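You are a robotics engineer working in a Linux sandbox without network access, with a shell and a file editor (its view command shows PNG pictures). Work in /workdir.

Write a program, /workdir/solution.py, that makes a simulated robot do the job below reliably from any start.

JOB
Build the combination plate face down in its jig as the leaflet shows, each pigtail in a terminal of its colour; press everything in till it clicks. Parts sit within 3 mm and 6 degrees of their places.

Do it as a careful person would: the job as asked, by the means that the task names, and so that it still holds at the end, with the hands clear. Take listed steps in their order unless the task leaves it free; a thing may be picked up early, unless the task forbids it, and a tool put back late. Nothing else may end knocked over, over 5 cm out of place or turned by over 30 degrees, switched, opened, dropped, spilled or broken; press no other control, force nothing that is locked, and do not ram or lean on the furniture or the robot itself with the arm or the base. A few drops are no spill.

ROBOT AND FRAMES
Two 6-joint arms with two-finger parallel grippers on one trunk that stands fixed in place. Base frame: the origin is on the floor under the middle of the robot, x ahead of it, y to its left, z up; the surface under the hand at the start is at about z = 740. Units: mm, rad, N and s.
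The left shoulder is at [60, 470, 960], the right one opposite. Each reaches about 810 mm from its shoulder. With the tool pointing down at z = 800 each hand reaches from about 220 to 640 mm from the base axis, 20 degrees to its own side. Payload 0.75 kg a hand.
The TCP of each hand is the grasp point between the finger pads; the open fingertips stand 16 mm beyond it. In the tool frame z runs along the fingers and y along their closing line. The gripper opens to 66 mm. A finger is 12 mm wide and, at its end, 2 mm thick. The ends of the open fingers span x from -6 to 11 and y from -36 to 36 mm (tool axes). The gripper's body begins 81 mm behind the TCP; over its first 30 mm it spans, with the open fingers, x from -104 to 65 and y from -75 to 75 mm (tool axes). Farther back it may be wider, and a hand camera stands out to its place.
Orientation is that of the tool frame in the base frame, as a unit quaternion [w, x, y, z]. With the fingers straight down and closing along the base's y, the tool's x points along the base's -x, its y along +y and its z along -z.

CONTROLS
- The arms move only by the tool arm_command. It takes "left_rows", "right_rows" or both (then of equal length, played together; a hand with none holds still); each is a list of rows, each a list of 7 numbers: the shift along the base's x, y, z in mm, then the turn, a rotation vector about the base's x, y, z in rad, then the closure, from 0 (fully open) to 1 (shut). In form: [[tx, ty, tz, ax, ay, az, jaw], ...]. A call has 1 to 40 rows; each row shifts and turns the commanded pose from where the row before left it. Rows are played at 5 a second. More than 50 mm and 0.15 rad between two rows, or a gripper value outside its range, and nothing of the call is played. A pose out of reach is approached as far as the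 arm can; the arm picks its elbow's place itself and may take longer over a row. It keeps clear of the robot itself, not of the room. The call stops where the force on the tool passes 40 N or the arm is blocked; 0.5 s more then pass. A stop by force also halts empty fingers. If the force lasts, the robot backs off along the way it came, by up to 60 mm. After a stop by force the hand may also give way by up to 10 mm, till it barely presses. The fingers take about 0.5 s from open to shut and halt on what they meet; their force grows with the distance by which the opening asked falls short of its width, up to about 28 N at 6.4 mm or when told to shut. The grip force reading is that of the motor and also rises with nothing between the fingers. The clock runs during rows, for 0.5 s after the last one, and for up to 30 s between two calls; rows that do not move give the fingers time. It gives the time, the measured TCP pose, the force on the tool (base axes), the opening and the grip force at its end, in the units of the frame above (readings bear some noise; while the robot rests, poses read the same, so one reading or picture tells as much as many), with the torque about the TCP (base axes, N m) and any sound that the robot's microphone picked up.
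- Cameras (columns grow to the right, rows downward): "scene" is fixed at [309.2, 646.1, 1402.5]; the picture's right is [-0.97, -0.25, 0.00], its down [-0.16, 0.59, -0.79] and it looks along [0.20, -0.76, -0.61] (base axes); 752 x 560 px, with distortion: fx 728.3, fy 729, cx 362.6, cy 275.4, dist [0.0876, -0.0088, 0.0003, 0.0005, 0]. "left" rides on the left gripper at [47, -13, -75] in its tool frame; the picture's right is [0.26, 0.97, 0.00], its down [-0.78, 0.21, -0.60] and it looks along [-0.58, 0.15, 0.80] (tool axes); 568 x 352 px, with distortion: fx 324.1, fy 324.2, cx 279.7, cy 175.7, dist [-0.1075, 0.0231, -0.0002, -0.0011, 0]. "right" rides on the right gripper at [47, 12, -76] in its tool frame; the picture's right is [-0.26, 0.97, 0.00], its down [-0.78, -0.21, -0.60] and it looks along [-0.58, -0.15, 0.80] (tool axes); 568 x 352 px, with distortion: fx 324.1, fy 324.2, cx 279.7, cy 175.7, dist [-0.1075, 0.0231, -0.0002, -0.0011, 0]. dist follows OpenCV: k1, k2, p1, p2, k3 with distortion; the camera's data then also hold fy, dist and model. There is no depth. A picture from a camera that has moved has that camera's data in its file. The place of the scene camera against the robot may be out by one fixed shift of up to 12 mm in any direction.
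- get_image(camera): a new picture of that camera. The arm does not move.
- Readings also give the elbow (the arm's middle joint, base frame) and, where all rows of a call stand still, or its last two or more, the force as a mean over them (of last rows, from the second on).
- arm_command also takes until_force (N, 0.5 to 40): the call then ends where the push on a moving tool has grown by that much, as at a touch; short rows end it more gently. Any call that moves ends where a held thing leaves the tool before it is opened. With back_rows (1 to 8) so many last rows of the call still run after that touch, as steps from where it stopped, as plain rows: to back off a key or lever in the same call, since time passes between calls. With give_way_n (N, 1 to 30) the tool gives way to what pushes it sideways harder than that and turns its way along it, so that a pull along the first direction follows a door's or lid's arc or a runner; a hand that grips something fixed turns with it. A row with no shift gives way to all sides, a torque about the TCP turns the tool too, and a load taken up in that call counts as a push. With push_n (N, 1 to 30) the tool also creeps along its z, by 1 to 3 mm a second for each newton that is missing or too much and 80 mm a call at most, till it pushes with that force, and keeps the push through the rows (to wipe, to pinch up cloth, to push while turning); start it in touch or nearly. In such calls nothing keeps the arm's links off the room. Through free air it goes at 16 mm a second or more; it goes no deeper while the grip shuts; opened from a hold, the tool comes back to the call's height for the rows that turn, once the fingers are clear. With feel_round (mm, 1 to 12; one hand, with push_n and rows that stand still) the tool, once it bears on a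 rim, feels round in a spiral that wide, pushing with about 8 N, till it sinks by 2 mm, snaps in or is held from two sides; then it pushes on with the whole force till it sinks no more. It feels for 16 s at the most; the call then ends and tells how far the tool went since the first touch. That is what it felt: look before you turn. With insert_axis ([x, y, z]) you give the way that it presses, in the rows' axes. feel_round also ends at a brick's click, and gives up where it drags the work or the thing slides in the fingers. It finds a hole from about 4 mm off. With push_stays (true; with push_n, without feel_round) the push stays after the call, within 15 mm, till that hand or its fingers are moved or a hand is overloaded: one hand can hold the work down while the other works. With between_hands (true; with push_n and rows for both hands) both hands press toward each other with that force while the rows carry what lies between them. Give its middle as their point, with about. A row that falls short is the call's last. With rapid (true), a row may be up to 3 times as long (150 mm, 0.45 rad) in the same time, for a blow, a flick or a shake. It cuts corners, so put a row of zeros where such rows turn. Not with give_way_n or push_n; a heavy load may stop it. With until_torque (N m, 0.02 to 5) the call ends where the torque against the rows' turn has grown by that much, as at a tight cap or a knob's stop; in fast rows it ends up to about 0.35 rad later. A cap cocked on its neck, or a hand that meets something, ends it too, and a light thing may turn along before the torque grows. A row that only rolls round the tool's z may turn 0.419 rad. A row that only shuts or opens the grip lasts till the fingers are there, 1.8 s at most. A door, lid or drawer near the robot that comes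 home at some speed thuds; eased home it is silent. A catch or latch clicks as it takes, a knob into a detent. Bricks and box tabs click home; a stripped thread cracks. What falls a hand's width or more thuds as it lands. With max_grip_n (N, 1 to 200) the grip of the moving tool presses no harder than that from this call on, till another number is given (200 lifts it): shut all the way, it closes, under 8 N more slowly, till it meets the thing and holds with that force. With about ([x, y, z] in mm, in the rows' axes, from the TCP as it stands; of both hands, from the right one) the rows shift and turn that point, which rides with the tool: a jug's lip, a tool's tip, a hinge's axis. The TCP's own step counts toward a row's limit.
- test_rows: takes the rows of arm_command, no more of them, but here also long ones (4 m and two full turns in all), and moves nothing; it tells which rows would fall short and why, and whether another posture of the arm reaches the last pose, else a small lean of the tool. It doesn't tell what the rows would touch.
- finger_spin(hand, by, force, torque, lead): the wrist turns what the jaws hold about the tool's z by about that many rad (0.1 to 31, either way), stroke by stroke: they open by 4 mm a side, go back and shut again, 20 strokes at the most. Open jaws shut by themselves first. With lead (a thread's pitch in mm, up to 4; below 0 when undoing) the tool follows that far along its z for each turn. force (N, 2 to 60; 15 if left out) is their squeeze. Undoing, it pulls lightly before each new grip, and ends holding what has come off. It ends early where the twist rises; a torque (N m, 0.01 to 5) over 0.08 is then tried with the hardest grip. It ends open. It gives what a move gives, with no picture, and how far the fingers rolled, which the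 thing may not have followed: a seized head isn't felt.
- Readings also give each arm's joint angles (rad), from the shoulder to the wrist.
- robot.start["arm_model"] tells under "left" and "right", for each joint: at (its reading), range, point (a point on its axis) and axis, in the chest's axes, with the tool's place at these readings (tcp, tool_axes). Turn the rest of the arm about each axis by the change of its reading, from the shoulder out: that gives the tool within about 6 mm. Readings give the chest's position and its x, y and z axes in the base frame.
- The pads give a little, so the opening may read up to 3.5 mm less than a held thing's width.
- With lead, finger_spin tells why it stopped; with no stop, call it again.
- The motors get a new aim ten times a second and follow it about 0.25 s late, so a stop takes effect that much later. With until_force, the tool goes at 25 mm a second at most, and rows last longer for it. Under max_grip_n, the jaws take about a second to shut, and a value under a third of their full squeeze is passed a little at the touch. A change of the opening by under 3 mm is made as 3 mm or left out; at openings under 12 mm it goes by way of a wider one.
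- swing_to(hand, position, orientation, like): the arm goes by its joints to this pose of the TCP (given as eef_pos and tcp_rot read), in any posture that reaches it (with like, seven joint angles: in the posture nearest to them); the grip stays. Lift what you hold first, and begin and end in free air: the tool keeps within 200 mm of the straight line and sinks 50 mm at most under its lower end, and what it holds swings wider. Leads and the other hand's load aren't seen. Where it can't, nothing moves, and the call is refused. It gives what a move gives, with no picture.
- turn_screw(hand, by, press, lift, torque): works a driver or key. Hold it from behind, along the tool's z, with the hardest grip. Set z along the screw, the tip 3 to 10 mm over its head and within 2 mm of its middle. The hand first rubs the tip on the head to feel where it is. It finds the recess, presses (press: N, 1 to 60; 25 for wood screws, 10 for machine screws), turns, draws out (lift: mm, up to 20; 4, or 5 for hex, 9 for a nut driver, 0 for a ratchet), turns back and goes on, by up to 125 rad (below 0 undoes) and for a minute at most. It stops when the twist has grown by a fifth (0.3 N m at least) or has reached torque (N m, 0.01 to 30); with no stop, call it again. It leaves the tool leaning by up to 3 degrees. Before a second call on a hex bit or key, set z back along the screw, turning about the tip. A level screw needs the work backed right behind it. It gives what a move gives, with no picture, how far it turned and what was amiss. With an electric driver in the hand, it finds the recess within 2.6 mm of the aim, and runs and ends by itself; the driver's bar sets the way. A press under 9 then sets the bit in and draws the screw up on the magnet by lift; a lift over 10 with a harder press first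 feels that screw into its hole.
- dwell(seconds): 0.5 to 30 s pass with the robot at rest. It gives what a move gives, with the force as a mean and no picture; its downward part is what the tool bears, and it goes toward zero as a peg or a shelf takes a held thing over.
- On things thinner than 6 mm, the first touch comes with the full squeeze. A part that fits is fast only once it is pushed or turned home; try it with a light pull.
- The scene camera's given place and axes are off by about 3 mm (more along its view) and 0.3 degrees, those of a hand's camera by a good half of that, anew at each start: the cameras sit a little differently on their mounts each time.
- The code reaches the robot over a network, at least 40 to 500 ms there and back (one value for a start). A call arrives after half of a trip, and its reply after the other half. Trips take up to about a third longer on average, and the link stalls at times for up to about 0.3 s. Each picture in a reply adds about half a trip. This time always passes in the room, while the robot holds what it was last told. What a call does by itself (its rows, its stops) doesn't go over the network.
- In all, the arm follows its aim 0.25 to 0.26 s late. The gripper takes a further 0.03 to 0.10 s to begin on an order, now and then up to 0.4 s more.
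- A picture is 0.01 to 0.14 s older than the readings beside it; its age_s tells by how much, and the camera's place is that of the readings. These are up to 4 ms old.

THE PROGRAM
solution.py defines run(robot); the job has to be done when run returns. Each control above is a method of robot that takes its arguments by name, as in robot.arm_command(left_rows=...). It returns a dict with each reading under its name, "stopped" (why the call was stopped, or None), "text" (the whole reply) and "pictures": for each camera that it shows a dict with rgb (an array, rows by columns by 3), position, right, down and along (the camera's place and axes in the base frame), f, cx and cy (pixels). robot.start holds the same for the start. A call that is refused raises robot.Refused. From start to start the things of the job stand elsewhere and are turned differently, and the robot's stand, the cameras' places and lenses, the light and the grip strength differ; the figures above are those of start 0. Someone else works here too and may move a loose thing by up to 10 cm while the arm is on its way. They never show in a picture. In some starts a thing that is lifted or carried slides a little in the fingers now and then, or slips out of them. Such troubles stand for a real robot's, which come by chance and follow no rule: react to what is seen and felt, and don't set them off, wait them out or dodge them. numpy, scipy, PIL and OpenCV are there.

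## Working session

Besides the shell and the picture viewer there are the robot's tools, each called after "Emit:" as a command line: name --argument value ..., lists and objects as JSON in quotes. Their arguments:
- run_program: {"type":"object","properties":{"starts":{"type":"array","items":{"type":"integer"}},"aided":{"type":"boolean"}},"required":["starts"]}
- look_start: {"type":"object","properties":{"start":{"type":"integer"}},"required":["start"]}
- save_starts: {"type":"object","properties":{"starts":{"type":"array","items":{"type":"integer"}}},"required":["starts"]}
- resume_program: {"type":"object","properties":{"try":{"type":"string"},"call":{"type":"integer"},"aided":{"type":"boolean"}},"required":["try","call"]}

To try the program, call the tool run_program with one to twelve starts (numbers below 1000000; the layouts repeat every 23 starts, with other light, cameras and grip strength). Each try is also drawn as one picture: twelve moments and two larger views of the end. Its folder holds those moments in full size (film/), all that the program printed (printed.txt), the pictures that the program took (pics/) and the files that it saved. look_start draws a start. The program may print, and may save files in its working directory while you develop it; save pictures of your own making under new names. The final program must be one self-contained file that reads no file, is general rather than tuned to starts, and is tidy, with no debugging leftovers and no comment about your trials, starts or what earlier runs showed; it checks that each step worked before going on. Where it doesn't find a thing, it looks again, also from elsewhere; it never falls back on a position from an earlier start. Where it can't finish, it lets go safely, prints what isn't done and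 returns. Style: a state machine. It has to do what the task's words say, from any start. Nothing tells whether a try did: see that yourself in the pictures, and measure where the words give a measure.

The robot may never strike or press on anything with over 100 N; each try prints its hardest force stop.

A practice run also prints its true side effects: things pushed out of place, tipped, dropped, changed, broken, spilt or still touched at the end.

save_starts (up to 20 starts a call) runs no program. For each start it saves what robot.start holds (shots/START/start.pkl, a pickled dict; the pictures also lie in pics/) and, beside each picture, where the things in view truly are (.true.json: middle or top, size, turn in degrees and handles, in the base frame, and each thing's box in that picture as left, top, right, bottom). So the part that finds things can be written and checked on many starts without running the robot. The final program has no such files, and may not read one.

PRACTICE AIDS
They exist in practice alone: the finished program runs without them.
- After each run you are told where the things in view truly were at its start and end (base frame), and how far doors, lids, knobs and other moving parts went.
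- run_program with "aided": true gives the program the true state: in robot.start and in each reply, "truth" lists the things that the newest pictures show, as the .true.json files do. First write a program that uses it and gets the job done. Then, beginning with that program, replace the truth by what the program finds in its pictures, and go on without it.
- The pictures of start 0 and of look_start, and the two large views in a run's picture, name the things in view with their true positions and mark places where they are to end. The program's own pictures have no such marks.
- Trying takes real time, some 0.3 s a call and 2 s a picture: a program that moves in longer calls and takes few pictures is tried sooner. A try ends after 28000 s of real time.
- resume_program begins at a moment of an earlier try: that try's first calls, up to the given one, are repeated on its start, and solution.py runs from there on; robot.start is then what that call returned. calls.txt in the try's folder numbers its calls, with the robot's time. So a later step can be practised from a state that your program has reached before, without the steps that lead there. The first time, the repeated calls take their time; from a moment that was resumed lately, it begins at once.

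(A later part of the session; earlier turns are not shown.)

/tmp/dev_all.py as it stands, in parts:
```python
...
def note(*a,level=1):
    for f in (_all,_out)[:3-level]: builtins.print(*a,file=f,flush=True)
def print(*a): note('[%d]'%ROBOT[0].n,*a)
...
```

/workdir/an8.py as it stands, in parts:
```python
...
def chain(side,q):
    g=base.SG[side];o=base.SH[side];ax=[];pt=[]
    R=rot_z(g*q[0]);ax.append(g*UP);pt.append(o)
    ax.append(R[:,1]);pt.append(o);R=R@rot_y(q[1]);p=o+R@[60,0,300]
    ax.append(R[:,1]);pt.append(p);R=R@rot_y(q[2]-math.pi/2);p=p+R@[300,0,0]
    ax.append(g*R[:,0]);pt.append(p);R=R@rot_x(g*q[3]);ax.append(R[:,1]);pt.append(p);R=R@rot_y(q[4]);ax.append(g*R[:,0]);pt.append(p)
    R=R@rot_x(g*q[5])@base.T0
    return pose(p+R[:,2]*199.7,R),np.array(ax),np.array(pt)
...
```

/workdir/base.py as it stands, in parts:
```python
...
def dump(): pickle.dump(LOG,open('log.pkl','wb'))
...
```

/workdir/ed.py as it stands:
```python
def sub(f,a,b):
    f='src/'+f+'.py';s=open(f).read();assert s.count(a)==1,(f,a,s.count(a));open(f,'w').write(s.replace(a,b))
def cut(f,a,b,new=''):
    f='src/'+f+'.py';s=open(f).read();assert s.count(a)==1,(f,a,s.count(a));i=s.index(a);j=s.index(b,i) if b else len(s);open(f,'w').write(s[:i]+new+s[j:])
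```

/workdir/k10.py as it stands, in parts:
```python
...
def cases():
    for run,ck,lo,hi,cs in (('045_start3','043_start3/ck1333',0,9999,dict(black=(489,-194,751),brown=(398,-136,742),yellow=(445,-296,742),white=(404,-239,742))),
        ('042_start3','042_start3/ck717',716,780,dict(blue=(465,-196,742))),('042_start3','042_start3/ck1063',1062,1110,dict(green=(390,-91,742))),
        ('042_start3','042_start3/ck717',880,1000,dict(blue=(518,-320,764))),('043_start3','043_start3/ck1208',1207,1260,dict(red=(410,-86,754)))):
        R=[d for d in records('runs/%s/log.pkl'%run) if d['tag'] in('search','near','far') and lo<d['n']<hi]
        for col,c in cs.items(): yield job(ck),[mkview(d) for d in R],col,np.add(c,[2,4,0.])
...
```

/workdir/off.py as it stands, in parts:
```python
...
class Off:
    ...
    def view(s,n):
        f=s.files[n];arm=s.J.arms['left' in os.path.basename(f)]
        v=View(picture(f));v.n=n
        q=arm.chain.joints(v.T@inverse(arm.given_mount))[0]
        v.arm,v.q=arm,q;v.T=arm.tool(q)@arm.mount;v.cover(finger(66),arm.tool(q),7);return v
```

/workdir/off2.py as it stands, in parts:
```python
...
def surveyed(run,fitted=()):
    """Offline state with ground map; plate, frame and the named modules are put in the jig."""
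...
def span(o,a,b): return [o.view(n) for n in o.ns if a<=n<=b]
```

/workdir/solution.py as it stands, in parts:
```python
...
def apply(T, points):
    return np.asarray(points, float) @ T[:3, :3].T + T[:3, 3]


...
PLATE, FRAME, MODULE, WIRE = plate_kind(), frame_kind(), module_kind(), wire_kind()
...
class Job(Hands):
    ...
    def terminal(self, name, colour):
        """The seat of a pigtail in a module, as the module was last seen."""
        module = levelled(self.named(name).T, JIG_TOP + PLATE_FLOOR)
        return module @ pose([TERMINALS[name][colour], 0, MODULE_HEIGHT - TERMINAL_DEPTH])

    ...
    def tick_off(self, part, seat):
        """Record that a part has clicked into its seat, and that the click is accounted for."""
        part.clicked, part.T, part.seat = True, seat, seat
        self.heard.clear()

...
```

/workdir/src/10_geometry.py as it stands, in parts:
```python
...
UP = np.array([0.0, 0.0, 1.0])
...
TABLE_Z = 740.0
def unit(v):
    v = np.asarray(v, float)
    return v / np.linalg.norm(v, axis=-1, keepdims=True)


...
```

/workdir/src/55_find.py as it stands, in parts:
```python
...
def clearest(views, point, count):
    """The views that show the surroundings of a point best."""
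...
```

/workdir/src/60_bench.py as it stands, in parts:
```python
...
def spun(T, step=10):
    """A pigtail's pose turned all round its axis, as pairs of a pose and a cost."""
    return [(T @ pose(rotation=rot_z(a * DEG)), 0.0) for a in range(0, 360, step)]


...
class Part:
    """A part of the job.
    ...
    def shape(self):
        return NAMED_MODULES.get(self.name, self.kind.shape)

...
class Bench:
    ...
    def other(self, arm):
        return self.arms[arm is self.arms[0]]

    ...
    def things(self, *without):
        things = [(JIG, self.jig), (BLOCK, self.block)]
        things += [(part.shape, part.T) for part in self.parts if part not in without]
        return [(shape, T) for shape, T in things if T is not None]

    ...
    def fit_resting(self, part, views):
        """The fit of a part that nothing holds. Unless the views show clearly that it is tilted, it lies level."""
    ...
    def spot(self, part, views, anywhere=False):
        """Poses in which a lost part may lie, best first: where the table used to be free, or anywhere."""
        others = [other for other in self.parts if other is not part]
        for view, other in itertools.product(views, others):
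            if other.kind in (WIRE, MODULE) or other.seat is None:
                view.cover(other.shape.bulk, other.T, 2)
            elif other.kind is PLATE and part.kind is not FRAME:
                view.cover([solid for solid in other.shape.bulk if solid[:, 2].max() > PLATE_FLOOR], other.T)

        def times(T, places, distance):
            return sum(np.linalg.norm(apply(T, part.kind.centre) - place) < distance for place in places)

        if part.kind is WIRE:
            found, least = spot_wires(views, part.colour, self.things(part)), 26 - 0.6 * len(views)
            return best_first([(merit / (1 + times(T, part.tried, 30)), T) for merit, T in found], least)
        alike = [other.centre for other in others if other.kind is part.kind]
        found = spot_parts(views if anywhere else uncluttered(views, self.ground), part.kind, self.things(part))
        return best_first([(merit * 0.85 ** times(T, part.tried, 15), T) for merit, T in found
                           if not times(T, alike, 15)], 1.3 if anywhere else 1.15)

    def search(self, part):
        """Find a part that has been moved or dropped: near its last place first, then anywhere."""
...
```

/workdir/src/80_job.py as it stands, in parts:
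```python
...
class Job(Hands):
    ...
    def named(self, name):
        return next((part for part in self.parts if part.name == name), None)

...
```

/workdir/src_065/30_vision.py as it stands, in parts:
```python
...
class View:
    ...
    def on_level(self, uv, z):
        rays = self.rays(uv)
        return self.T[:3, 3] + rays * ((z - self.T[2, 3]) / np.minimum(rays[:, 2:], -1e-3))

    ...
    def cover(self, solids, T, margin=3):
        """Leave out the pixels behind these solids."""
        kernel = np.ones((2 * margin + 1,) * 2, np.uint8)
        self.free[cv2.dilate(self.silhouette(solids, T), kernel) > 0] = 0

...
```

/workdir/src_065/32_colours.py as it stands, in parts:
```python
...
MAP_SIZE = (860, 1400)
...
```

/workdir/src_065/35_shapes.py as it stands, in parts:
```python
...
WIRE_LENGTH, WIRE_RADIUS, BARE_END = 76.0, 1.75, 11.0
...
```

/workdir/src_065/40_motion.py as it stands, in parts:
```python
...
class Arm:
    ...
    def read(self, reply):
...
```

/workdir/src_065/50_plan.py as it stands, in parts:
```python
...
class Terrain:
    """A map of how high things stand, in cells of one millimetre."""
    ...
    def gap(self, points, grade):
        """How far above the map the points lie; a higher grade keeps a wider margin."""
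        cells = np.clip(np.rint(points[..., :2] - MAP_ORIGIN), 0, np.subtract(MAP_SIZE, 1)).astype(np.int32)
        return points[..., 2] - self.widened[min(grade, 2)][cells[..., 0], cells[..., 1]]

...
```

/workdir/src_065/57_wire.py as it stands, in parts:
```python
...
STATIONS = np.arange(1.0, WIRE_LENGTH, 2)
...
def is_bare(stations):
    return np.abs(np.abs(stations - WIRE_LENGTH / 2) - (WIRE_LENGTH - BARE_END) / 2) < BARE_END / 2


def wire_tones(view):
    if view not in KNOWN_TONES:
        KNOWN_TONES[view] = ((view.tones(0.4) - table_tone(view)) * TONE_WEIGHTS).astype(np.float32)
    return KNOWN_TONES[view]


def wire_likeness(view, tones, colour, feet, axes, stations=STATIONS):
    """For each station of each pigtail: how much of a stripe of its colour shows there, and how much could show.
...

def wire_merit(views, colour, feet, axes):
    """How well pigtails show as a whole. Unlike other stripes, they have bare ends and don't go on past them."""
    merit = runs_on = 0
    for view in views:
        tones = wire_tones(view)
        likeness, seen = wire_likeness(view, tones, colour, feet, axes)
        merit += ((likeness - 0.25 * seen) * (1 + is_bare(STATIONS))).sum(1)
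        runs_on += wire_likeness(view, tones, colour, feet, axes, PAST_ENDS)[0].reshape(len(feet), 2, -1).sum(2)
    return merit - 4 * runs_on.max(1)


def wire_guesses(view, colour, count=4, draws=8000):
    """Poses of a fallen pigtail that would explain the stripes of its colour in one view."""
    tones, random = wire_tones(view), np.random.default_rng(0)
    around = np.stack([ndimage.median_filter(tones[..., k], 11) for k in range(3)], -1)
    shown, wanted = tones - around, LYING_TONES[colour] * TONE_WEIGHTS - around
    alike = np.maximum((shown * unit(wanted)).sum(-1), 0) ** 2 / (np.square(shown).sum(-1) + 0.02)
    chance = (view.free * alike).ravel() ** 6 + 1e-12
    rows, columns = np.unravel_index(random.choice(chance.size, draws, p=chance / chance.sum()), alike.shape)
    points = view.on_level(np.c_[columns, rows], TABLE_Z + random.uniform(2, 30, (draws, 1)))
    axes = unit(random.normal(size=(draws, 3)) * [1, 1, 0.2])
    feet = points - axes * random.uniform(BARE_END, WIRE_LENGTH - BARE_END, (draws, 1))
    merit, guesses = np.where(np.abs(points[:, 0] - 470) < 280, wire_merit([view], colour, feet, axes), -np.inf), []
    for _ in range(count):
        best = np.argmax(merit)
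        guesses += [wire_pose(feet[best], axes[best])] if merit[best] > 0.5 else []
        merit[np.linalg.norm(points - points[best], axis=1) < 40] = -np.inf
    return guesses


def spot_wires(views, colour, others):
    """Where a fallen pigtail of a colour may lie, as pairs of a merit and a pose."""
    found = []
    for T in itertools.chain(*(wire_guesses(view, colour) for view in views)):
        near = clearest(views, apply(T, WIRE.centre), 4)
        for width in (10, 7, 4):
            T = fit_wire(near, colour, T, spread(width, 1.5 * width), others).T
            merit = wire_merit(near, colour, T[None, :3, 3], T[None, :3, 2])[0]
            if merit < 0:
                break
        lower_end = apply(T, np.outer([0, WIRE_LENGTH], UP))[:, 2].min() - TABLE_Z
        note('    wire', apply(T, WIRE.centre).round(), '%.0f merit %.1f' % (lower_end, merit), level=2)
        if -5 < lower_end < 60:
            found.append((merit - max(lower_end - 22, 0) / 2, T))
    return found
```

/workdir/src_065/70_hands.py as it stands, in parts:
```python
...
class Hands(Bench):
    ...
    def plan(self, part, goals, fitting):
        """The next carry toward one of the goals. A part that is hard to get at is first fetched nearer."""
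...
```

View /workdir/v/a.png

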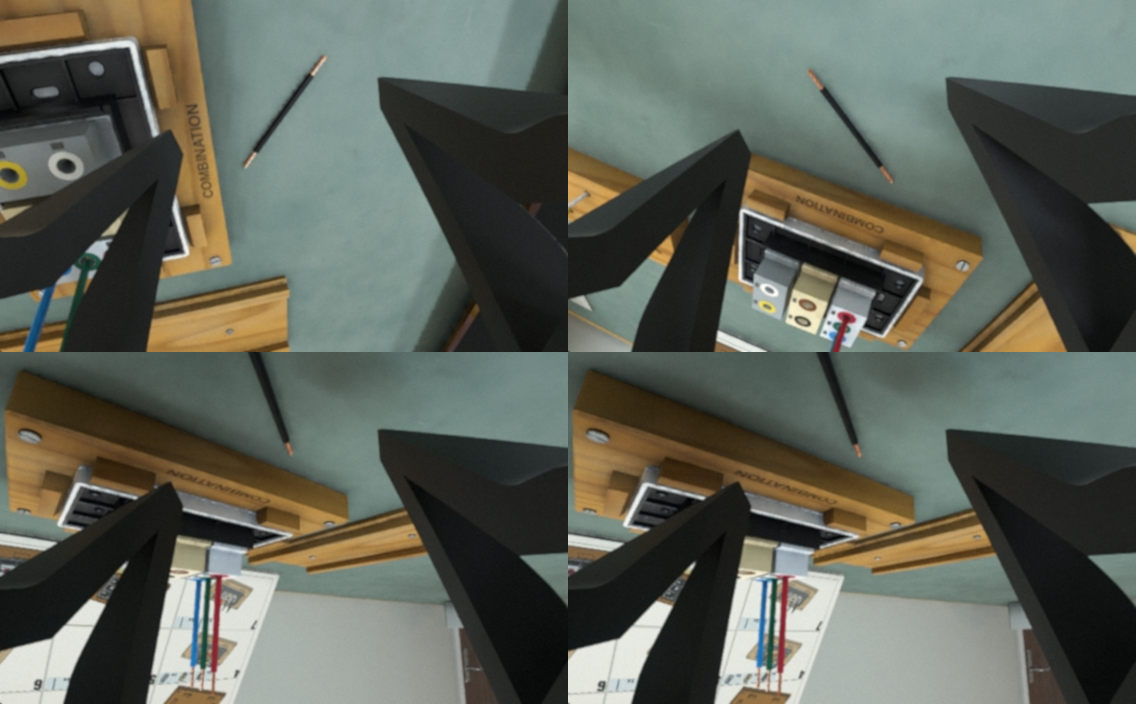

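```bash
cd /workdir && sed -n 120,165p src/50_plan.py; grep -n "class Grip" -A110 src/35_shapes.py | cut -d- -f2- | head -125
```

```text
            rest = (at_stop + own + ahead).min((1, 2), keepdims=True) + REGRIP_COST
            ahead = np.minimum(ahead, (at_stop + rest).min(0))
        onward = np.concatenate([onward, at_stop + rest])
    total = at_source.min(0) + onward.min(0)
    arm, grip = np.unravel_index(np.argmin(total), total.shape)
    if not np.isfinite(total[arm, grip]):
        return None
    source, target = np.argmin(at_source[:, arm, grip]), np.argmin(onward[:, arm, grip])
    note('  move', arms[arm].side, 'cost %.1f' % total[arm, grip], 'width', holds[grip].width, 'own', holds[grip].cost, 'lean', [round(tilt_of(T @ holds[grip].T @ pose(rotation=DOWN)) / DEG) for T in (sources[source][0], (goals + stops)[target][0])], target < len(goals), (goals + stops)[target][0][:3, 3].round())
    return Move(arms[arm], holds[grip], sources[source][0], (goals + stops)[target][0], target < len(goals),
                total[arm, grip])


def viewpoints(arm, target, distance):
    """A stack of tool poses from which the arm's camera has the target in the middle of its picture."""
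    toward = heading(target - arm.chain.shoulder)
    leans = [(0, 0)] + [(turn, lean) for lean in (15, 30, 45) for turn in range(-135, 181, 45)]
    turns = np.array([rot_z(toward + turn * DEG) @ rot_y(-lean * DEG) @ rot_z(-turn * DEG) @ DOWN @ rot_z(roll * DEG)
                      for turn, lean in leans for roll in range(-150, 151, 25)])
    tools = np.tile(np.eye(4), (len(turns), 1, 1))
    tools[:, :3, :3] = turns
    tools[:, :3, 3] = target - turns @ apply(arm.mount, unit([0, -0.12, 1]) * distance)
    return tools


HAND_SHAPE = Shape(hand_solids(40), spacing=50)


def sees_past(worker, q, arm, tool, target):
    """Whether an arm can go to this tool pose clear of the worker, posed by q, and see the target past its hand."""
    into, (elbow, wrist) = inverse(worker.tool(q)), worker.chain.links(q)[2][2:4]
    if HAND_SHAPE.hides(apply(into @ tool, arm.mount[:3, 3]), apply(into, circle(target, 10, 6))).mean() > 0.3:
        return False
    points = np.vstack(hand_points(FULL_OPENING))[::4]
    for way in np.linspace(arm.joints(tool), arm.q, 5)[:-1]:
        world = apply(arm.tool(way), points)
        forearm = np.linalg.norm(world[:, None] - np.linspace(elbow, wrist, 8), axis=-1).min()
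        if forearm < 90 or HAND_SHAPE.clearance(apply(into, world)).min() < 30:
            return False
    return True


def crowding(sights, target, posts):
    """For each line of sight to a target: how many of these upright posts stand in line with it."""
    across = unit(np.cross(sights, UP))
    return np.exp(-np.square(across @ (np.reshape(posts, (-1, 3)) - target).T / 6)).sum(1)
66:class Grip:
    """A pose of the tool on a part, and the point that it closes on, in the part's frame."""

    def __init__(self, T, centre, width, opening, fits, cost, slack=3.5):
        self.T, self.centre, self.width, self.opening = T, tuple(centre), width, opening
        self.fits, self.cost, self.slack = fits, cost, slack

    @property
    def shallow(self):
        """Whether only a corner of the fingertips gets as far as the centre."""
        return (apply(self.T, TIP) - self.centre) @ self.T[:3, 2] < 0.1

    def holds(self, reading):
        return max(self.width - self.slack - 1, 0.6) < reading < self.width + self.slack


def grips(centre, closing, up, width, leans, depth, side=99.0, spare=7.0, fits=-1, cost=0.0, most=8.0):
    """Grips that close on centre, leaning from up about the closing line, each both ways round.

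    The fingertips go as far past the centre as depth (against up) and side allow.
    Those that lean by no more than fits degrees serve to fit the part.
    """
    found = []
    for lean in leans:
        sine, cosine = abs(math.sin(lean * DEG)), abs(math.cos(lean * DEG))
        past = min((depth - TIP_HALF_WIDTH * sine) / max(cosine, 1e-3),
                   (side - TIP_HALF_WIDTH * cosine) / max(sine, 1e-3), most)
        along = -rot(closing * lean * DEG) @ up
        for y in (closing, -closing):
            R = np.c_[np.cross(y, along), y, along]
            T = pose(centre + along * past - R @ TIP, R)
            found.append(Grip(T, centre, width, min(width + 2 * spare, FULL_OPENING), abs(lean) <= fits, cost))
    return found


class Kind:
    """A kind of part: its shape, its grips, and the ways it rests on a table (poses with the table at z = 0)."""

    def __init__(self, shape, holds, rests):
        self.shape, self.grips = shape, holds
        self.centre = (shape.corners.min(0) + shape.corners.max(0)) / 2
        self.radius = np.linalg.norm(shape.corners - self.centre, axis=1).max()
        self.points = surface(shape.bulk, 5)
        turned = [pose(rotation=R) @ pose(-self.centre) for R in rests]
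        self.rests = [shifted(T, -apply(T, shape.corners)[:, 2].min() * UP) for T in turned]


def plate_kind():
    holds = []
    for s in (-1, 1):
        for y, cost in ((0, 0.0), (-24, 1.0), (24, 1.0)):
            holds += grips([s * 38.4, y, 6], X_AXIS, UP, 2.2, range(-55, 56, 5), 3.4, fits=45, cost=cost)
        holds += grips([0, s * 57.9, 6], Y_AXIS, UP, 2.2, range(-50, 51, 5), 3.4, fits=45, cost=1.5)
    return Kind(plate_shape(), holds, [np.eye(3)])


def collar_grips(y, cost):
    return grips([0, y, 12], X_AXIS, UP, 53, range(-55, 56, 5), 6.2, spare=6, fits=45, cost=cost)


def frame_kind():
    holds = list(CENTRE_GRIPS)
    for s in (-1, 1):
        holds += collar_grips(s * 28, 0.8)
        holds += grips([0, s * 36.8, 12], Y_AXIS, UP, 3.4, range(-40, 41, 5), 6.2, fits=40, cost=1.0)
    return Kind(frame_shape(), holds, [np.eye(3)])


def module_kind():
    holds = grips([0, 0, 28.6], X_AXIS, UP, 40, range(-90, 91, 5), 7.0, 8.5, fits=45)
    holds += grips([0, 0, 8], X_AXIS, -UP, 45, range(-90, 91, 10), 8.5, 8.5, cost=0.3)
    for s in (-1, 1):
        flat, leans = s * Y_AXIS, range(-50, 51, 5)
        holds += grips([0, 0, 17], UP, flat, MODULE_HEIGHT, leans, 8.5, spare=9, cost=0.3)
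        holds += grips([0, 0, 17], Y_AXIS, s * UP, 21, range(-90, 91, 15), 12, spare=9, cost=0.3)
        holds += grips([s * 12, 0, 17], Y_AXIS, s * X_AXIS, 21, range(-45, 46, 15), 12, spare=9, cost=0.5)
        for x in (-10, 0, 10):
            holds += grips([x, s * 3, 17], UP, flat, MODULE_HEIGHT, leans, 8.5, spare=10, cost=1.5, most=0)
        holds += grips([0, s * 3, 28.6], X_AXIS, flat, 40, range(0, s * 51, s * 5), 8.5, spare=10, cost=1.5, most=0)
        holds += grips([0, s * 3, 9], X_AXIS, flat, 45, range(0, -s * 51, -s * 5), 8.5, spare=10, cost=1.5, most=0)
    return Kind(module_shape(), holds, [rot_x(a * DEG) for a in (0, 90, -90, 180)] + [rot_y(90 * DEG)])


def wire_kind():
    """Origin: the end that goes into the terminal; z along it. The shallow grips are for one that has fallen."""
    shape = Rod([(0, BARE_END, 1.05), (BARE_END, WIRE_LENGTH - BARE_END, WIRE_RADIUS),
                 (WIRE_LENGTH - BARE_END, WIRE_LENGTH, 1.05)])
    holds = []
    for aside, height, past, cost in ((0, 42, 8, 0.0), (0, 50, 8, 0.15),
                                      (2.5, 50, 6, 0.3), (2.5, 58, 6, 0.45), (2.5, 62, 5, 1.0)):
        holds += grips([aside, 0, height], Y_AXIS, UP, 3.5, range(0, 56, 5), 12, spare=5.5, fits=55, cost=cost,
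                       most=past)
    for height, spare, fits, cost in ((43, 5.5, 55, 2.0), (55, 5.5, 55, 2.0), (62, 5.5, -1, 2.5), (72, 3.0, -1, 4.0)):
        holds += grips([0, 0, height], Y_AXIS, UP, 3.5, range(45, 91, 5), 12, 0.0, spare=spare, fits=fits, cost=cost)
    return Kind(shape, holds, [rot_y(-90 * DEG)])


CENTRE_GRIPS = collar_grips(0, 0.0) + collar_grips(-12, 0.3) + collar_grips(12, 0.3)
PLATE, FRAME, MODULE, WIRE = plate_kind(), frame_kind(), module_kind(), wire_kind()


def skew_grips(kind):
    """Sets of grips that turn the part into line as they close: (pivot, grips, greatest skew in degrees)."""
    if kind is MODULE:
        return [(kind.centre, [Grip(g.T, g.centre, g.width, FULL_OPENING, False, g.cost, 16) for g in kind.grips], 45)]
    walls = [grip for grip in kind.grips if grip.width < 5 and kind is not WIRE]
    return [(centre, list(group), 30) for centre, group in itertools.groupby(walls, lambda grip: grip.centre)]
```

```bash
cd /workdir && ls runs/*/out.txt | wc -l; python3 - <<'E'
import glob,re
for f in sorted(glob.glob('/workdir/runs/*/out.txt')):
    L=open(f).read().split('\n')
    for i,l in enumerate(L):
        if re.search(r'move .*width 3.5 own (2.0|2.5|4.0)',l):
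            ev=[]
            for m in L[i+1:i+60]:
                if 'move ' in m and 'cost' in m: break
                if 'Trouble' in m or 'pressed' in m: ev.append(re.sub(r'\[[-\d. ]+\]','',m).strip()[-58:])
            print(f.split('/')[3],re.search(r'own.*(True|False)',l).group(0),ev[:2])
E
grep -c "pigtail slipped" runs/06[1258]*/printed.txt | grep -v ":0" | tr '\n' ' '
```

```text
86
042_start3 own 2.0 lean [41, 50] False ['Trouble: the fingers missed the blue pigtail']
042_start3 own 2.0 lean [41, 50] False ['Trouble: there is no place to look from']
042_start3 own 2.0 lean [38, 55] False []
043_start3 own 2.0 lean [46, 45] True ["pressed 13 Fz 12  ['snap']"]
043_start3 own 2.0 lean [15, 55] True ["pressed 13 Fz 14  ['snap']"]
046_start3 own 2.0 lean [56, 35] True ['Trouble: the fingers missed the brown pigtail']
046_start3 own 2.0 lean [56, 35] True ['Trouble: the fingers missed the brown pigtail']
046_start3 own 2.0 lean [56, 35] True ['Trouble: the fingers missed the brown pigtail']
046_start3 own 2.0 lean [35, 55] True ["pressed 15 Fz 16  ['snap']"]
047_start16 own 2.0 lean [44, 50] True ['Trouble: the fingers missed the green pigtail']
047_start16 own 2.0 lean [39, 55] True ['Trouble: the fingers missed the green pigtail', 'ble: no hand can take the green pigtail where it has to go']
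058_start109 own 2.0 lean [41, 50] True ["pressed 15 Fz 16  ['snap']"]
runs/068_start138/printed.txt:4 
```

```bash
cd /workdir && cat dev2.py build.sh && python3 - <<'E'
from ed import *
sub('src/60_bench.py',"""            if other.kind in (WIRE, MODULE) or other.seat is None:""","""            if other.kind in (WIRE, part.kind) or other.seat is None:""")
E
cat > f3.py <<'E'
from off2 import *
o,J=surveyed('068_start138',('socket','switch','bell push'))
J.parts=[p for p in J.parts if p.kind is not WIRE]
for c in ('blue','green','red'):
    p=Part(c+' pigtail',WIRE,J.terminal('socket',c));J.tick_off(p,p.T);J.parts.append(p)
print(J.jig[:3,3],J.terminal('switch','black')[:3,3])
w=Part('black pigtail',WIRE,J.terminal('switch','black'));J.parts.append(w)
E
cat > f4.py <<'E'
exec(open('f3.py').read())
import time
for a,b in ((1307,1316),(1307,1351),(1307,1435)):
    vs=span(o,a,b);t=time.time()
    dev.note=lambda *a,**k:print(*a) if 'merit' in str(a) and float(a[-1].split()[-1])>5 else None
    P=J.spot(w,vs);print(a,b,len(vs),[apply(T,WIRE.centre).round() for T in P],'%.0fs'%(time.time()-t))
E
./build.sh exp.py >/dev/null; cp final_065.py solution.py; python3 f4.py 2>&1 | tail -40
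```

```text
from dev import *
_n=note
exec(open('exp.py').read().replace("_out=open('out.txt','w');_all=open('all.txt','w')","_out=_all=None").replace("_log=open('log.pkl','wb')",""))
print=builtins.print
def note(*a,level=1): print(*a)
import dev;dev.note=note
class Fake:
    start=None;Refused=Exception
def job(path): return restore(Fake,'/workdir/runs/'+path+'.pkl')[0]
#!/bin/sh
# usage: build.sh [extra files]  -> solution.py
cd /workdir; cat src/*.py "$@" > solution.py; python3 -m py_compile solution.py
[485.16 -29.1  757.48] [495.16 -29.11 780.5 ]
    wire [480.   3. 787.] 34 merit 9.4
1307 1316 4 [] 15s
    wire [480.   4. 786.] 33 merit 11.0
    wire [ 700. -127.  771.] 31 merit 16.6
    wire [708.  10. 754.] 7 merit 8.2
    wire [ 700. -127.  771.] 31 merit 17.9
    wire [704.  14. 759.] 12 merit 13.2
    wire [ 702. -130.  770.] 30 merit 11.9
    wire [ 703. -130.  768.] 28 merit 12.6
    wire [ 703. -129.  768.] 28 merit 10.2
    wire [ 700. -127.  771.] 31 merit 16.5
    wire [ 700. -127.  771.] 31 merit 17.0
    wire [699.  23. 766.] 19 merit 6.0
1307 1351 14 [] 62s
    wire [ 700. -129.  771.] 30 merit 18.3
    wire [486. -65. 756.] 15 merit 8.8
    wire [ 700. -130.  771.] 31 merit 18.0
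    wire [ 700. -130.  771.] 30 merit 17.9
    wire [ 700. -129.  771.] 31 merit 16.7
    wire [ 700. -129.  770.] 29 merit 18.2
    wire [ 699. -129.  771.] 31 merit 16.8
    wire [ 700. -130.  770.] 29 merit 17.8
    wire [ 699. -129.  772.] 31 merit 16.6
    wire [ 700. -127.  771.] 31 merit 17.2
    wire [ 699. -129.  772.] 31 merit 16.7
    wire [ 700. -129.  771.] 31 merit 14.2
    wire [ 699. -128.  772.] 32 merit 17.0
    wire [ 701. -129.  770.] 30 merit 17.2
    wire [ 700. -129.  771.] 30 merit 18.4
    wire [ 700. -129.  770.] 29 merit 17.7
    wire [ 700. -129.  771.] 31 merit 16.8
    wire [ 699. -129.  771.] 31 merit 16.7
    wire [491.   7. 751.] 8 merit 7.4
    wire [ 701. -131.  770.] 29 merit 17.5
    wire [ 700. -129.  771.] 31 merit 16.6
    wire [ 700. -131.  771.] 31 merit 18.3
    wire [ 700. -129.  771.] 31 merit 18.4
    wire [ 701. -129.  769.] 29 merit 11.8
1307 1435 38 [array([ 700., -129.,  770.]), array([ 700., -129.,  771.]), array([ 700., -129.,  771.]), array([ 700., -129.,  770.]), array([ 700., -129.,  771.]), array([ 700., -130.,  770.]), array([ 700., -131.,  771.]), array([ 701., -131.,  770.]), array([ 700., -130.,  771.]), array([ 700., -130.,  771.]), array([ 701., -129.,  770.]), array([ 700., -127.,  771.]), array([ 699., -129.,  771.]), array([ 700., -129.,  771.]), array([ 700., -129.,  771.]), array([ 699., -128.,  772.]), array([ 699., -129.,  772.]), array([ 700., -129.,  771.]), array([ 699., -129.,  772.]), array([ 699., -129.,  771.]), array([ 700., -129.,  771.]), array([486., -65., 756.]), array([ 701., -129.,  769.]), array([491.,   7., 751.])] 156sTraceback (most recent call last):
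  File "<stdin>", line 2, in <module>
  File "/workdir/ed.py", line 2, in sub
    f='src/'+f+'.py';s=open(f).read();assert s.count(a)==1,(f,a,s.count(a));open(f,'w').write(s.replace(a,b))
                       ~~~~^^^
FileNotFoundError: [Errno 2] No such file or directory: 'src/src/60_bench.py.py'
```

```bash
cd /workdir && cat dev.py | head -20; python3 - <<'E'
from ed import *
sub('60_bench',"""            if other.kind in (WIRE, MODULE) or other.seat is None:""","""            if other.kind in (WIRE, part.kind) or other.seat is None:""")
E
cat > f4.py <<'E'
exec(open('f3.py').read())
import time
for a,b in ((1307,1316),(1307,1351)):
    vs=span(o,a,b);t=time.time()
    dev.note=lambda *a,**k:print(*a) if 'merit' in str(a) and float(a[-1].split()[-1])>5 else None
    P=J.spot(w,vs);print(a,b,len(vs),[apply(T,WIRE.centre).round() for T in P][:2],'%.0fs'%(time.time()-t))
E
python3 f4.py 2>&1 | tail -40; sed -n 1,110p src/30_vision.py
```

```text
import glob,pickle,json,sys
src=''.join(open(f).read() for f in sorted(glob.glob('/workdir/src/*.py')))
exec(compile(src,'sol','exec'))
def note(*a,level=1): print(*a)
def keep(*a,**k): pass
def twist(A,B): return '[%.1f %.1f %.1f | %.1f %.1f %.1f]'%tuple(difference(A,B)*[1,1,1,57.3,57.3,57.3])
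from sheet import sheet
np.set_printoptions(precision=2,suppress=True,linewidth=200)
def draw(view,items,scale=3,crop=True,gamma=1.0,pad=25,others=()):
    im=(255*(np.clip(view.rgb[:,:,::-1],0,255)/255)**gamma).astype(np.uint8)
    im=cv2.resize(im,None,fx=scale,fy=scale,interpolation=cv2.INTER_CUBIC);all_=[]
    cols=[(0,0,255),(255,0,0),(255,0,255),(0,160,0),(0,255,255),(255,255,0)]
    for k,(shape,T) in enumerate(items):
        e=Edges(view,shape,T,[o for j,o in enumerate(items) if j!=k]+list(others))
        if not len(e): continue
        uv=e.project(T)[0];all_.append(uv)
        for u in uv: cv2.circle(im,tuple(np.rint(((u+.5)*scale-.5)*4).astype(int)),4 if scale>=2 else 2,cols[k%6],-1,cv2.LINE_AA,2)
    if crop and all_:
        uv=np.vstack(all_);a=np.maximum(uv.min(0)-pad,0)*scale;b=(uv.max(0)+pad)*scale
        im=im[int(a[1]):int(b[1]),int(a[0]):int(b[0])]
[485.16 -29.1  757.48] [495.16 -29.11 780.5 ]
    wire [486. -64. 773.] 33 merit 23.0
    wire [481. -35. 726.] -15 merit 13.8
    wire [480. -34. 726.] -15 merit 16.8
    wire [ 700. -127.  770.] 30 merit 5.4
    wire [485. -64. 773.] 33 merit 23.7
    wire [485. -64. 774.] 33 merit 23.9
    wire [481. -34. 725.] -18 merit 14.9
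    wire [479.   0. 797.] 55 merit 19.7
    wire [485. -64. 774.] 33 merit 23.8
1307 1316 4 [] 24s
    wire [476. -41. 792.] 52 merit 10.9
    wire [479.   1. 796.] 56 merit 24.5
    wire [ 700. -127.  771.] 31 merit 16.5
    wire [480.  -7. 748.] 7 merit 5.8
    wire [699.  20. 765.] 19 merit 12.1
    wire [485. -64. 774.] 33 merit 23.9
    wire [480. -34. 723.] -17 merit 7.2
    wire [479.   1. 797.] 56 merit 23.4
    wire [477. -41. 792.] 52 merit 14.3
    wire [479.   0. 797.] 55 merit 24.2
    wire [485. -64. 772.] 32 merit 28.9
    wire [485. -64. 772.] 32 merit 23.5
    wire [698.  16. 765.] 14 merit 16.4
    wire [479.  -7. 749.] 7 merit 6.1
    wire [ 700. -127.  771.] 30 merit 16.4
    wire [ 718. -125.  801.] 60 merit 17.8
    wire [485. -64. 773.] 33 merit 23.9
    wire [486. -64. 773.] 33 merit 21.7
    wire [479.   1. 796.] 53 merit 17.4
    wire [ 700. -127.  771.] 31 merit 17.7
    wire [709.  12. 754.] 6 merit 10.2
    wire [ 702. -129.  769.] 29 merit 10.3
    wire [ 701. -127.  771.] 30 merit 16.4
    wire [485. -65. 774.] 32 merit 12.7
    wire [ 703. -128.  769.] 29 merit 10.1
    wire [479.   2. 796.] 54 merit 24.0
1307 1351 14 [array([485., -64., 772.]), array([485., -64., 772.])] 77s


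# ---------------------------------------------------------------------------
# Pictures, and fitting a shape's edges to them.
# ---------------------------------------------------------------------------

OPPONENT = np.array([[0.33, 0.34, 0.33], [0.9, -0.9, 0.0], [0.35, 0.35, -0.7]], np.float32)
GRADIENT_STEPS = 32


def sample(image, uv):
    """The image, interpolated at an array of pixel positions."""
    uv = np.asarray(uv, np.float32)
    flat = uv.reshape(-1, 2)
    flat = np.vstack([flat, np.zeros((-len(flat) % 256, 2), np.float32)]).reshape(-1, 256, 2)
    values = cv2.remap(image, flat, None, cv2.INTER_LINEAR, borderMode=cv2.BORDER_REPLICATE)
    values = values.reshape((-1,) + image.shape[2:])[:uv.size // 2]
    return values.reshape(uv.shape[:-1] + image.shape[2:])


class View:
    """One picture, with its camera's lens and pose."""

    def __init__(self, picture):
        self.rgb = np.asarray(picture['rgb'], np.uint8)
        self.focal = np.array([picture['f'], picture.get('fy', picture['f'])])
        self.centre = np.array([picture['cx'], picture['cy']])
        self.dist = np.array(picture.get('dist', [0] * 5), float)
        axes = np.array([picture['right'], picture['down'], picture['along']], float).T
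        self.T = pose(picture['position'], Rotation.from_matrix(axes).as_matrix())
        self.size = np.array(self.rgb.shape[1::-1])
        self.free = np.zeros(self.rgb.shape[:2], np.uint8)
        self.free[3:-3, 3:-3] = 1
        level = np.percentile(self.rgb[::4, ::4, 1], 70)
        smooth = cv2.GaussianBlur(self.rgb.astype(np.float32), (0, 0), 0.7) @ OPPONENT.T * (150 / max(level, 30))
        self.dx, self.dy = (np.rint(cv2.Sobel(smooth, -1, *order, scale=GRADIENT_STEPS / 8)).astype(np.int16)
                            for order in ((1, 0), (0, 1)))

    def tones(self, blur=1.0):
        """For each pixel its brightness, redness and blueness, as logarithms."""
        r, g, b = np.moveaxis(np.log(cv2.GaussianBlur(self.rgb.astype(np.float32), (0, 0), blur) + 4), -1, 0)
        return np.stack([g, r - g, b - g], -1)

    def pixels(self, local):
        """Pixel positions of points given in the camera's frame."""
        xy = local[..., :2] / np.maximum(local[..., 2:], 1.0)
        xy = np.clip(xy, -3, 3)
        k1, k2, p1, p2, k3 = self.dist
        x, y = xy[..., 0], xy[..., 1]
        r2 = np.minimum(x * x + y * y, 2.0)
        radial = 1 + r2 * (k1 + r2 * (k2 + r2 * k3))
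        bent = np.stack([x * radial + 2 * p1 * x * y + p2 * (r2 + 2 * x * x),
                         y * radial + 2 * p2 * x * y + p1 * (r2 + 2 * y * y)], -1)
        return bent * self.focal + self.centre

    def project(self, points):
        return self.pixels(apply(inverse(self.T), points))

    def rays(self, uv):
        K = np.array([[self.focal[0], 0, self.centre[0]], [0, self.focal[1], self.centre[1]], [0, 0, 1]])
        xy = cv2.undistortPoints(np.asarray(uv, float).reshape(-1, 1, 2), K, self.dist).reshape(-1, 2)
        return unit(np.c_[xy, np.ones(len(xy))]) @ self.T[:3, :3].T

    def on_level(self, uv, z):
        rays = self.rays(uv)
        return self.T[:3, 3] + rays * ((z - self.T[2, 3]) / np.minimum(rays[:, 2:], -1e-3))

    def is_free(self, uv):
        ij = np.clip(np.rint(uv), 0, self.size - 1).astype(int)
        return self.free[ij[..., 1], ij[..., 0]] > 0

    def silhouette(self, solids, T):
        mask = np.zeros_like(self.free)
        to_camera = inverse(self.T) @ T
        for solid in solids:
            local = apply(to_camera, solid)
            if local[:, 2].min() > 5:
                outline = cv2.convexHull(np.rint(self.pixels(local) * 8).astype(np.int32))
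                cv2.fillConvexPoly(mask, outline, 1, shift=3)
        return mask

    def cover(self, solids, T, margin=3):
        """Leave out the pixels behind these solids."""
        kernel = np.ones((2 * margin + 1,) * 2, np.uint8)
        self.free[cv2.dilate(self.silhouette(solids, T), kernel) > 0] = 0

    def contrast(self, uv, normals):
        """Strength of an edge across the given normals, per pixel."""
        across = sample(self.dx, uv) * normals[..., :1] + sample(self.dy, uv) * normals[..., 1:]
        return np.linalg.norm(across, axis=-1) * self.is_free(uv) / GRADIENT_STEPS


class Edges:
    """The edge points of a shape that one view can see."""

    def __init__(self, view, shape, T, others=()):
        self.view = view
        eye = view.T[:3, 3]
        points, tangents = shape.outline(apply(inverse(T), eye))
        world = apply(T, points)
        seen = view.is_free(view.project(world)) & (apply(inverse(view.T), world)[:, 2] > 20)
        for other, place in [(shape, T)] + list(others):
            into = inverse(place)
            seen[seen] = ~other.hides(apply(into, eye), apply(into, world[seen]))
        self.points, self.tangents = points[seen], tangents[seen]

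    def __len__(self):
        return len(self.points)

    def project(self, T):
```

```bash
cd /workdir && grep -n "def clearance" -A12 src/10_geometry.py src/30_vision.py src/35_shapes.py | cut -d- -f3- ; grep -n "TRAY_FLOOR\b.*=\|TRAY_RAIL.*=" src/*.py | head -3; grep -n "def unseen_ground" -A40 src/55_find.py | cut -d- -f2-; grep -n "def best_first" -A8 src/55_find.py; cat > f5.py <<'E'
exec(open('f3.py').read())
import pickle
vs=span(o,1307,1316)
for v,p in itertools.product(vs,J.parts):
    if p.kind is WIRE and p is not w: v.cover(p.shape.bulk,p.T,2)
F=spot_wires(vs,'black',J.things(w));pickle.dump(F,open('F138.pkl','wb'))
floor=Terrain(np.full_like(J.ground,TABLE_Z),J.things(w))
for m,T in F:
    g=floor.gap(apply(T,np.outer(STATIONS,UP)),0)
    if m>0: print('%.0f'%m,apply(T,WIRE.centre).round(),T[:3,2],np.percentile(g,[0,15,50,85]).round(1))
for m,T in F:
  if m>0 and T[1,3]>-50 or m>18:
    w.T=T;vs=span(o,1286,1295)[1:]
    fit=J.fit_resting(w,vs);print('fit',fit.support,fit.count,apply(fit.T,WIRE.centre),fit.T[:3,2])
    w.T=fit.T;dev.note=print
    try: J.plan(w,spun(J.terminal('switch','black')),True)
    except Trouble as t: print(t)
    dev.note=lambda *a,**k:None
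E
python3 f5.py 2>&1 | tail -30
```

```text
src/10_geometry.py:175:    def clearance(self, points):
        """Roughly how far each point lies outside the shape."""
        height = np.einsum('sfk,nk->nsf', self.planes[..., :3], points) + self.planes[..., 3]
        return height.max(2).min(1)

    def hides(self, eye, points):
        """Whether the shape stands between the eye and each point."""
        rays = points - eye
        rays *= 1 - 0.4 / np.linalg.norm(rays, axis=1, keepdims=True)
        slope = np.einsum('sfk,nk->nsf', self.planes[..., :3], rays)
        height = self.planes[..., :3] @ eye + self.planes[..., 3] + 0.03
        crossing = -height / np.where(np.abs(slope) < 1e-9, 1e-9, slope)
        enter = np.where(slope < 0, crossing, 0).max(2)
src/35_shapes.py:9:TRAY_FLOOR, TRAY_RAIL = TABLE_Z + 5, TABLE_Z + 13
214:def unseen_ground():
    """A cautious map for the time before the table has been seen: high everywhere, and rising at the far side."""
    return fine_map(np.clip(TABLE_Z + STAND_SLOPE * (GRID[..., 0] - 650), UNKNOWN_TOP, STAND_TOP))


def ground_map(views):
    """How high the unknown things may stand. Wide patches that aren't table are stands, which lean away."""
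    table, wood, other = np.zeros((3,) + GRID.shape[:2])
    for view in views:
        share, seen = from_above(view, surfaces(view), TABLE_Z)
        table += seen * (share[..., TABLE] > 0.5)
        wood += seen * (share[..., WOOD] > 0.5)
        other += seen * (share[..., PALE] > 0.5)
    patches = ndimage.label(ndimage.binary_opening(table > 0))[0]
    bare = (patches > 0) & (np.bincount(patches.ravel())[patches] > 1500 / CELL ** 2)
    seen = bare | (wood + other > 0)
    blocked = (seen & ~bare & (other > wood)).astype(np.uint8)
    tall = ndimage.binary_fill_holes(cv2.morphologyEx(blocked, cv2.MORPH_CLOSE, disc(12 / CELL))) & ~bare
    tall = cv2.morphologyEx(tall.astype(np.uint8), cv2.MORPH_OPEN, disc(40 / CELL))
    solid = cv2.morphologyEx(blocked, cv2.MORPH_OPEN, disc(4 / CELL))
    height = np.select([bare, tall > 0, solid > 0], [TABLE_Z, TABLE_Z, TABLE_Z + 45], TRAY_FLOOR)
    distance, nearest = ndimage.distance_transform_edt(~seen, return_indices=True)
    height = np.where(distance * CELL < 75, height[tuple(nearest)], UNKNOWN_TOP)
    behind = np.cumsum(np.maximum.accumulate(tall * (GRID[..., 0] > 300), 0), 0) * CELL
    height = np.maximum(height, np.minimum(TABLE_Z + STAND_SLOPE * behind, STAND_TOP))
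    height[GRID[..., 0] < 210] = UNKNOWN_TOP + 5
    return fine_map(height)
155:def best_first(found, least=1.3):
156-    """Of pairs of a merit and a pose, the poses that are good enough."""
157-    return [T for merit, T in sorted(found, key=lambda entry: -entry[0]) if merit > least]
158-
159-
160-def tone_at(views, points, reference, others=()):
161-    """The usual tone at these points, against a reference tone for each view."""
162-    values = [np.zeros((0, 3))]
163-    for view, tone in zip(views, reference):
[485.16 -29.1  757.48] [495.16 -29.11 780.5 ]
3 [481.  10. 754.] [-0.35  0.93  0.13] [-104.3  -43.2  -15.6   -6.8]
11 [486. -64. 773.] [ 1.    0.02 -0.01] [-20.7 -20.6  -2.2  10.7]
5 [ 714. -116.  745.] [ 0.01  1.   -0.02] [4.9 5.1 5.5 5.9]
4 [479.   3. 794.] [-0.38  0.92  0.02] [ 0.1  0.3  1.  32.7]
fit -0.0 107.22701531244728 [481.18   4.42 748.8 ] [-0.18  0.97  0.18]
no hand can take the black pigtail where it has to go
fit 0.505069569578078 98.11993680197966 [478.92   2.89 795.25] [-0.38  0.92 -0.  ]
  move right cost 4.9 width 3.5 own 2.0 lean [46, 45] True [495. -29. 780.]
```

```bash
cd /workdir && python3 - <<'E'
from ed import *
sub('57_wire',"def wire_guesses(view, colour, count=4, draws=8000):","def wire_guesses(view, colour, floor, count=4, draws=8000):")
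sub('57_wire',"""    rows, columns = np.unravel_index(random.choice(chance.size, draws, p=chance / chance.sum()), alike.shape)
    points = view.on_level(np.c_[columns, rows], TABLE_Z + random.uniform(2, 30, (draws, 1)))
    axes = unit(random.normal(size=(draws, 3)) * [1, 1, 0.2])
""","""    rows, columns = np.unravel_index(random.choice(chance.size, 3 * draws, p=chance / chance.sum()), alike.shape)
    points = view.on_level(np.c_[columns, rows], TABLE_Z + random.uniform(2, 65, (3 * draws, 1)))
    points = points[np.argsort(np.abs(floor.gap(points, 0) - 10))[:draws]]
    axes = unit(random.normal(size=(draws, 3)) * [1, 1, 0.2])
""")
sub('57_wire',"""    found = []
    for T in itertools.chain(*(wire_guesses(view, colour) for view in views)):""","""    found, floor = [], Terrain(np.full(MAP_SIZE, TABLE_Z, np.float32), others)
    for T in itertools.chain(*(wire_guesses(view, colour, floor) for view in views)):""")
sub('57_wire',"""        lower_end = apply(T, np.outer([0, WIRE_LENGTH], UP))[:, 2].min() - TABLE_Z
        note('    wire', apply(T, WIRE.centre).round(), '%.0f merit %.1f' % (lower_end, merit), level=2)
        if -5 < lower_end < 60:
            found.append((merit - max(lower_end - 22, 0) / 2, T))""","""        gap = np.percentile(floor.gap(apply(T, np.outer(STATIONS, UP)), 0), 15)
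        note('    wire', apply(T, WIRE.centre).round(), '%.0f merit %.1f' % (gap, merit), level=2)
        if gap > -5:
            found.append((merit - max(gap - 18, 0), T))""")
E
python3 f4.py 2>&1 | grep -v "^    wire \[ 7" | tail -30; grep -l "spot_wires\|J.spot" *.py
```

```text
    wire [486. -64. 773.] -20 merit 23.1
    wire [486. -64. 773.] -20 merit 21.1
    wire [485. -64. 774.] -20 merit 23.2
    wire [485. -64. 773.] -20 merit 22.9
    wire [479.   2. 796.] 3 merit 19.3
    wire [486. -65. 774.] -2 merit 24.3
    wire [485. -64. 773.] -20 merit 23.4
    wire [479.   2. 796.] 3 merit 19.2
    wire [485. -64. 773.] -20 merit 22.9
1307 1316 4 [array([486., -65., 774.])] 30s
    wire [486. -64. 773.] -20 merit 23.1
    wire [496. -41. 793.] 18 merit 17.5
    wire [494. -41. 792.] 19 merit 17.5
    wire [490. -41. 793.] 11 merit 7.2
    wire [479.   2. 796.] 2 merit 23.7
    wire [488. -71. 785.] 22 merit 6.7
    wire [486. -69. 780.] 5 merit 12.9
    wire [479.   1. 798.] 5 merit 21.3
    wire [496. -41. 792.] 18 merit 16.4
    wire [698.  17. 765.] 19 merit 17.6
    wire [479.   1. 795.] 0 merit 20.9
    wire [478.   2. 798.] 4 merit 16.3
    wire [486. -64. 773.] -20 merit 23.5
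    wire [698.  13. 764.] 18 merit 19.0
    wire [479.   0. 797.] 3 merit 24.0
    wire [479.   0. 798.] 3 merit 23.7
    wire [485. -64. 773.] -20 merit 20.3
    wire [479.  -0. 797.] 1 merit 21.5
    wire [481. -57. 761.] -33 merit 24.4
1307 1351 14 [array([479.,   0., 797.]), array([479.,   2., 796.])] 86s
f2.py
f4.py
f5.py
final_051.py
final_059.py
final_065.py
k11.py
k7.py
k8.py
q.py
solution.py
```

```bash
cd /workdir && cat k11.py; cat > f6.py <<'E'
exec(open('f3.py').read())
def parts(views,colour,T):
    L=S=0
    for v in views:
        l,s=wire_likeness(v,wire_tones(v),colour,T[None,:3,3],T[None,:3,2]);L=L+l[0];S=S+s[0]
    b=is_bare(STATIONS);h=STATIONS<40
    return 'body %.2f ends %.2f %.2f'%tuple(L[m].sum()/max(S[m].sum(),1e-3) for m in (~b,b&h,b&~h))
for a,b in ((1307,1351),(1170,1191)):
    vs=span(o,a,b)
    for v,p in itertools.product(vs,J.parts):
        if p.kind is WIRE and p is not w: v.cover(p.shape.bulk,p.T,2)
    F=spot_wires(vs,'black',J.things(w));seen=[]
    for m,T in sorted(F,key=lambda e:-e[0]):
        c=apply(T,WIRE.centre)
        if m>6 and all(np.linalg.norm(c-s)>8 for s in seen): seen.append(c);print('%.0f'%m,c.round(),parts(clearest(vs,c,4),'black',T))
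    print()
E
python3 f6.py
```

```text
from k10 import *
for k,(J,vs,col,c) in enumerate(cases()):
    if k%2!=int(sys.argv[1]): continue
    L=[];dev.note=lambda *a,**k:L.append((float(a[2].split()[-1]),a[1]));t=time.time()
    Ts=J.spot(J.named(col+' pigtail'),vs)
    d=lambda p:np.linalg.norm(p-c)
    print(col,len(vs),'n',len(L),'%.0fs'%(time.time()-t),'true',sorted([m for m,p in L if d(p)<8])[::-1][:3],'false',[(m,p.astype(int).tolist()) for m,p in sorted(L,key=lambda e:-e[0]) if d(p)>25][:2],flush=True)
[485.16 -29.1  757.48] [495.16 -29.11 780.5 ]
27 [479.   2. 796.] body 0.64 ends 0.55 0.77
14 [484. -71. 784.] body 0.56 ends 0.24 0.22
7 [709.   8. 753.] body 0.53 ends 0.36 0.36

74 [383. -36. 741.] body 0.84 ends 0.72 0.68
33 [484. -65. 775.] body 0.78 ends 0.15 0.01
15 [ 484. -352.  754.] body 0.76 ends 0.02 0.00
```

```bash
cd /workdir && python3 - <<'E'
from ed import *
sub('57_wire',"""def wire_merit(views, colour, feet, axes):""","""def wire_merit(views, colour, feet, axes, doubt=0.0):""")
sub('57_wire',"""        merit += ((likeness - 0.25 * seen) * (1 + is_bare(STATIONS))).sum(1)
""","""        merit += ((likeness - 0.25 * seen) * (1 + is_bare(STATIONS))).sum(1)
        merit += doubt * (likeness - 0.5 * seen)[:, is_bare(STATIONS)].sum(1)
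""")
sub('57_wire',"""        note('    wire', apply(T, WIRE.centre).round(), '%.0f merit %.1f' % (gap, merit), level=2)""","""        note('    wire', apply(T, WIRE.centre).round(), '%.0f merit %.1f' % (gap, merit), gap, wire_merit(near, colour, T[None, :3, 3], T[None, :3, 2], 1.5)[0], level=2)""")
E
cat > k15.py <<'E'
from k10 import *
for k,(J,vs,col,c) in enumerate(cases()):
    if k%2!=int(sys.argv[1]): continue
    L=[];dev.note=lambda *a,**k:L.append((round(float(a[2].split()[-1])-max(a[3]-18,0)),a[1],round(a[4]-max(a[3]-18,0)))) if a[3]>-5 else None;t=time.time()
    Ts=J.spot(J.named(col+' pigtail'),vs)
    d=lambda p:np.linalg.norm(p-c)
    print(col,len(vs),'%.0fs'%(time.time()-t),'true',[max([e[i] for e in L if d(e[1])<8],default=None) for i in (0,2)],'false',[max([e[i] for e in L if d(e[1])>25],default=None) for i in (0,2)],flush=True)
E
(timeout 550 python3 k15.py 0 > o1.txt 2>&1 &  timeout 550 python3 k15.py 1 > o2.txt 2>&1; wait); tail -12 o1.txt o2.txt
```

```text
tail: option used in invalid context -- 1
```

```bash
cd /workdir && cat o1.txt o2.txt | tail -n 24
```

```text
Traceback (most recent call last):
  File "/workdir/k15.py", line 5, in <module>
    Ts=J.spot(J.named(col+' pigtail'),vs)
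  File "sol", line 1898, in spot
  File "sol", line 1629, in T
AttributeError: 'Part' object has no attribute '_T'. Did you mean: 'T'?
Traceback (most recent call last):
  File "/workdir/k15.py", line 5, in <module>
    Ts=J.spot(J.named(col+' pigtail'),vs)
  File "sol", line 1898, in spot
  File "sol", line 1629, in T
AttributeError: 'Part' object has no attribute '_T'. Did you mean: 'T'?
```

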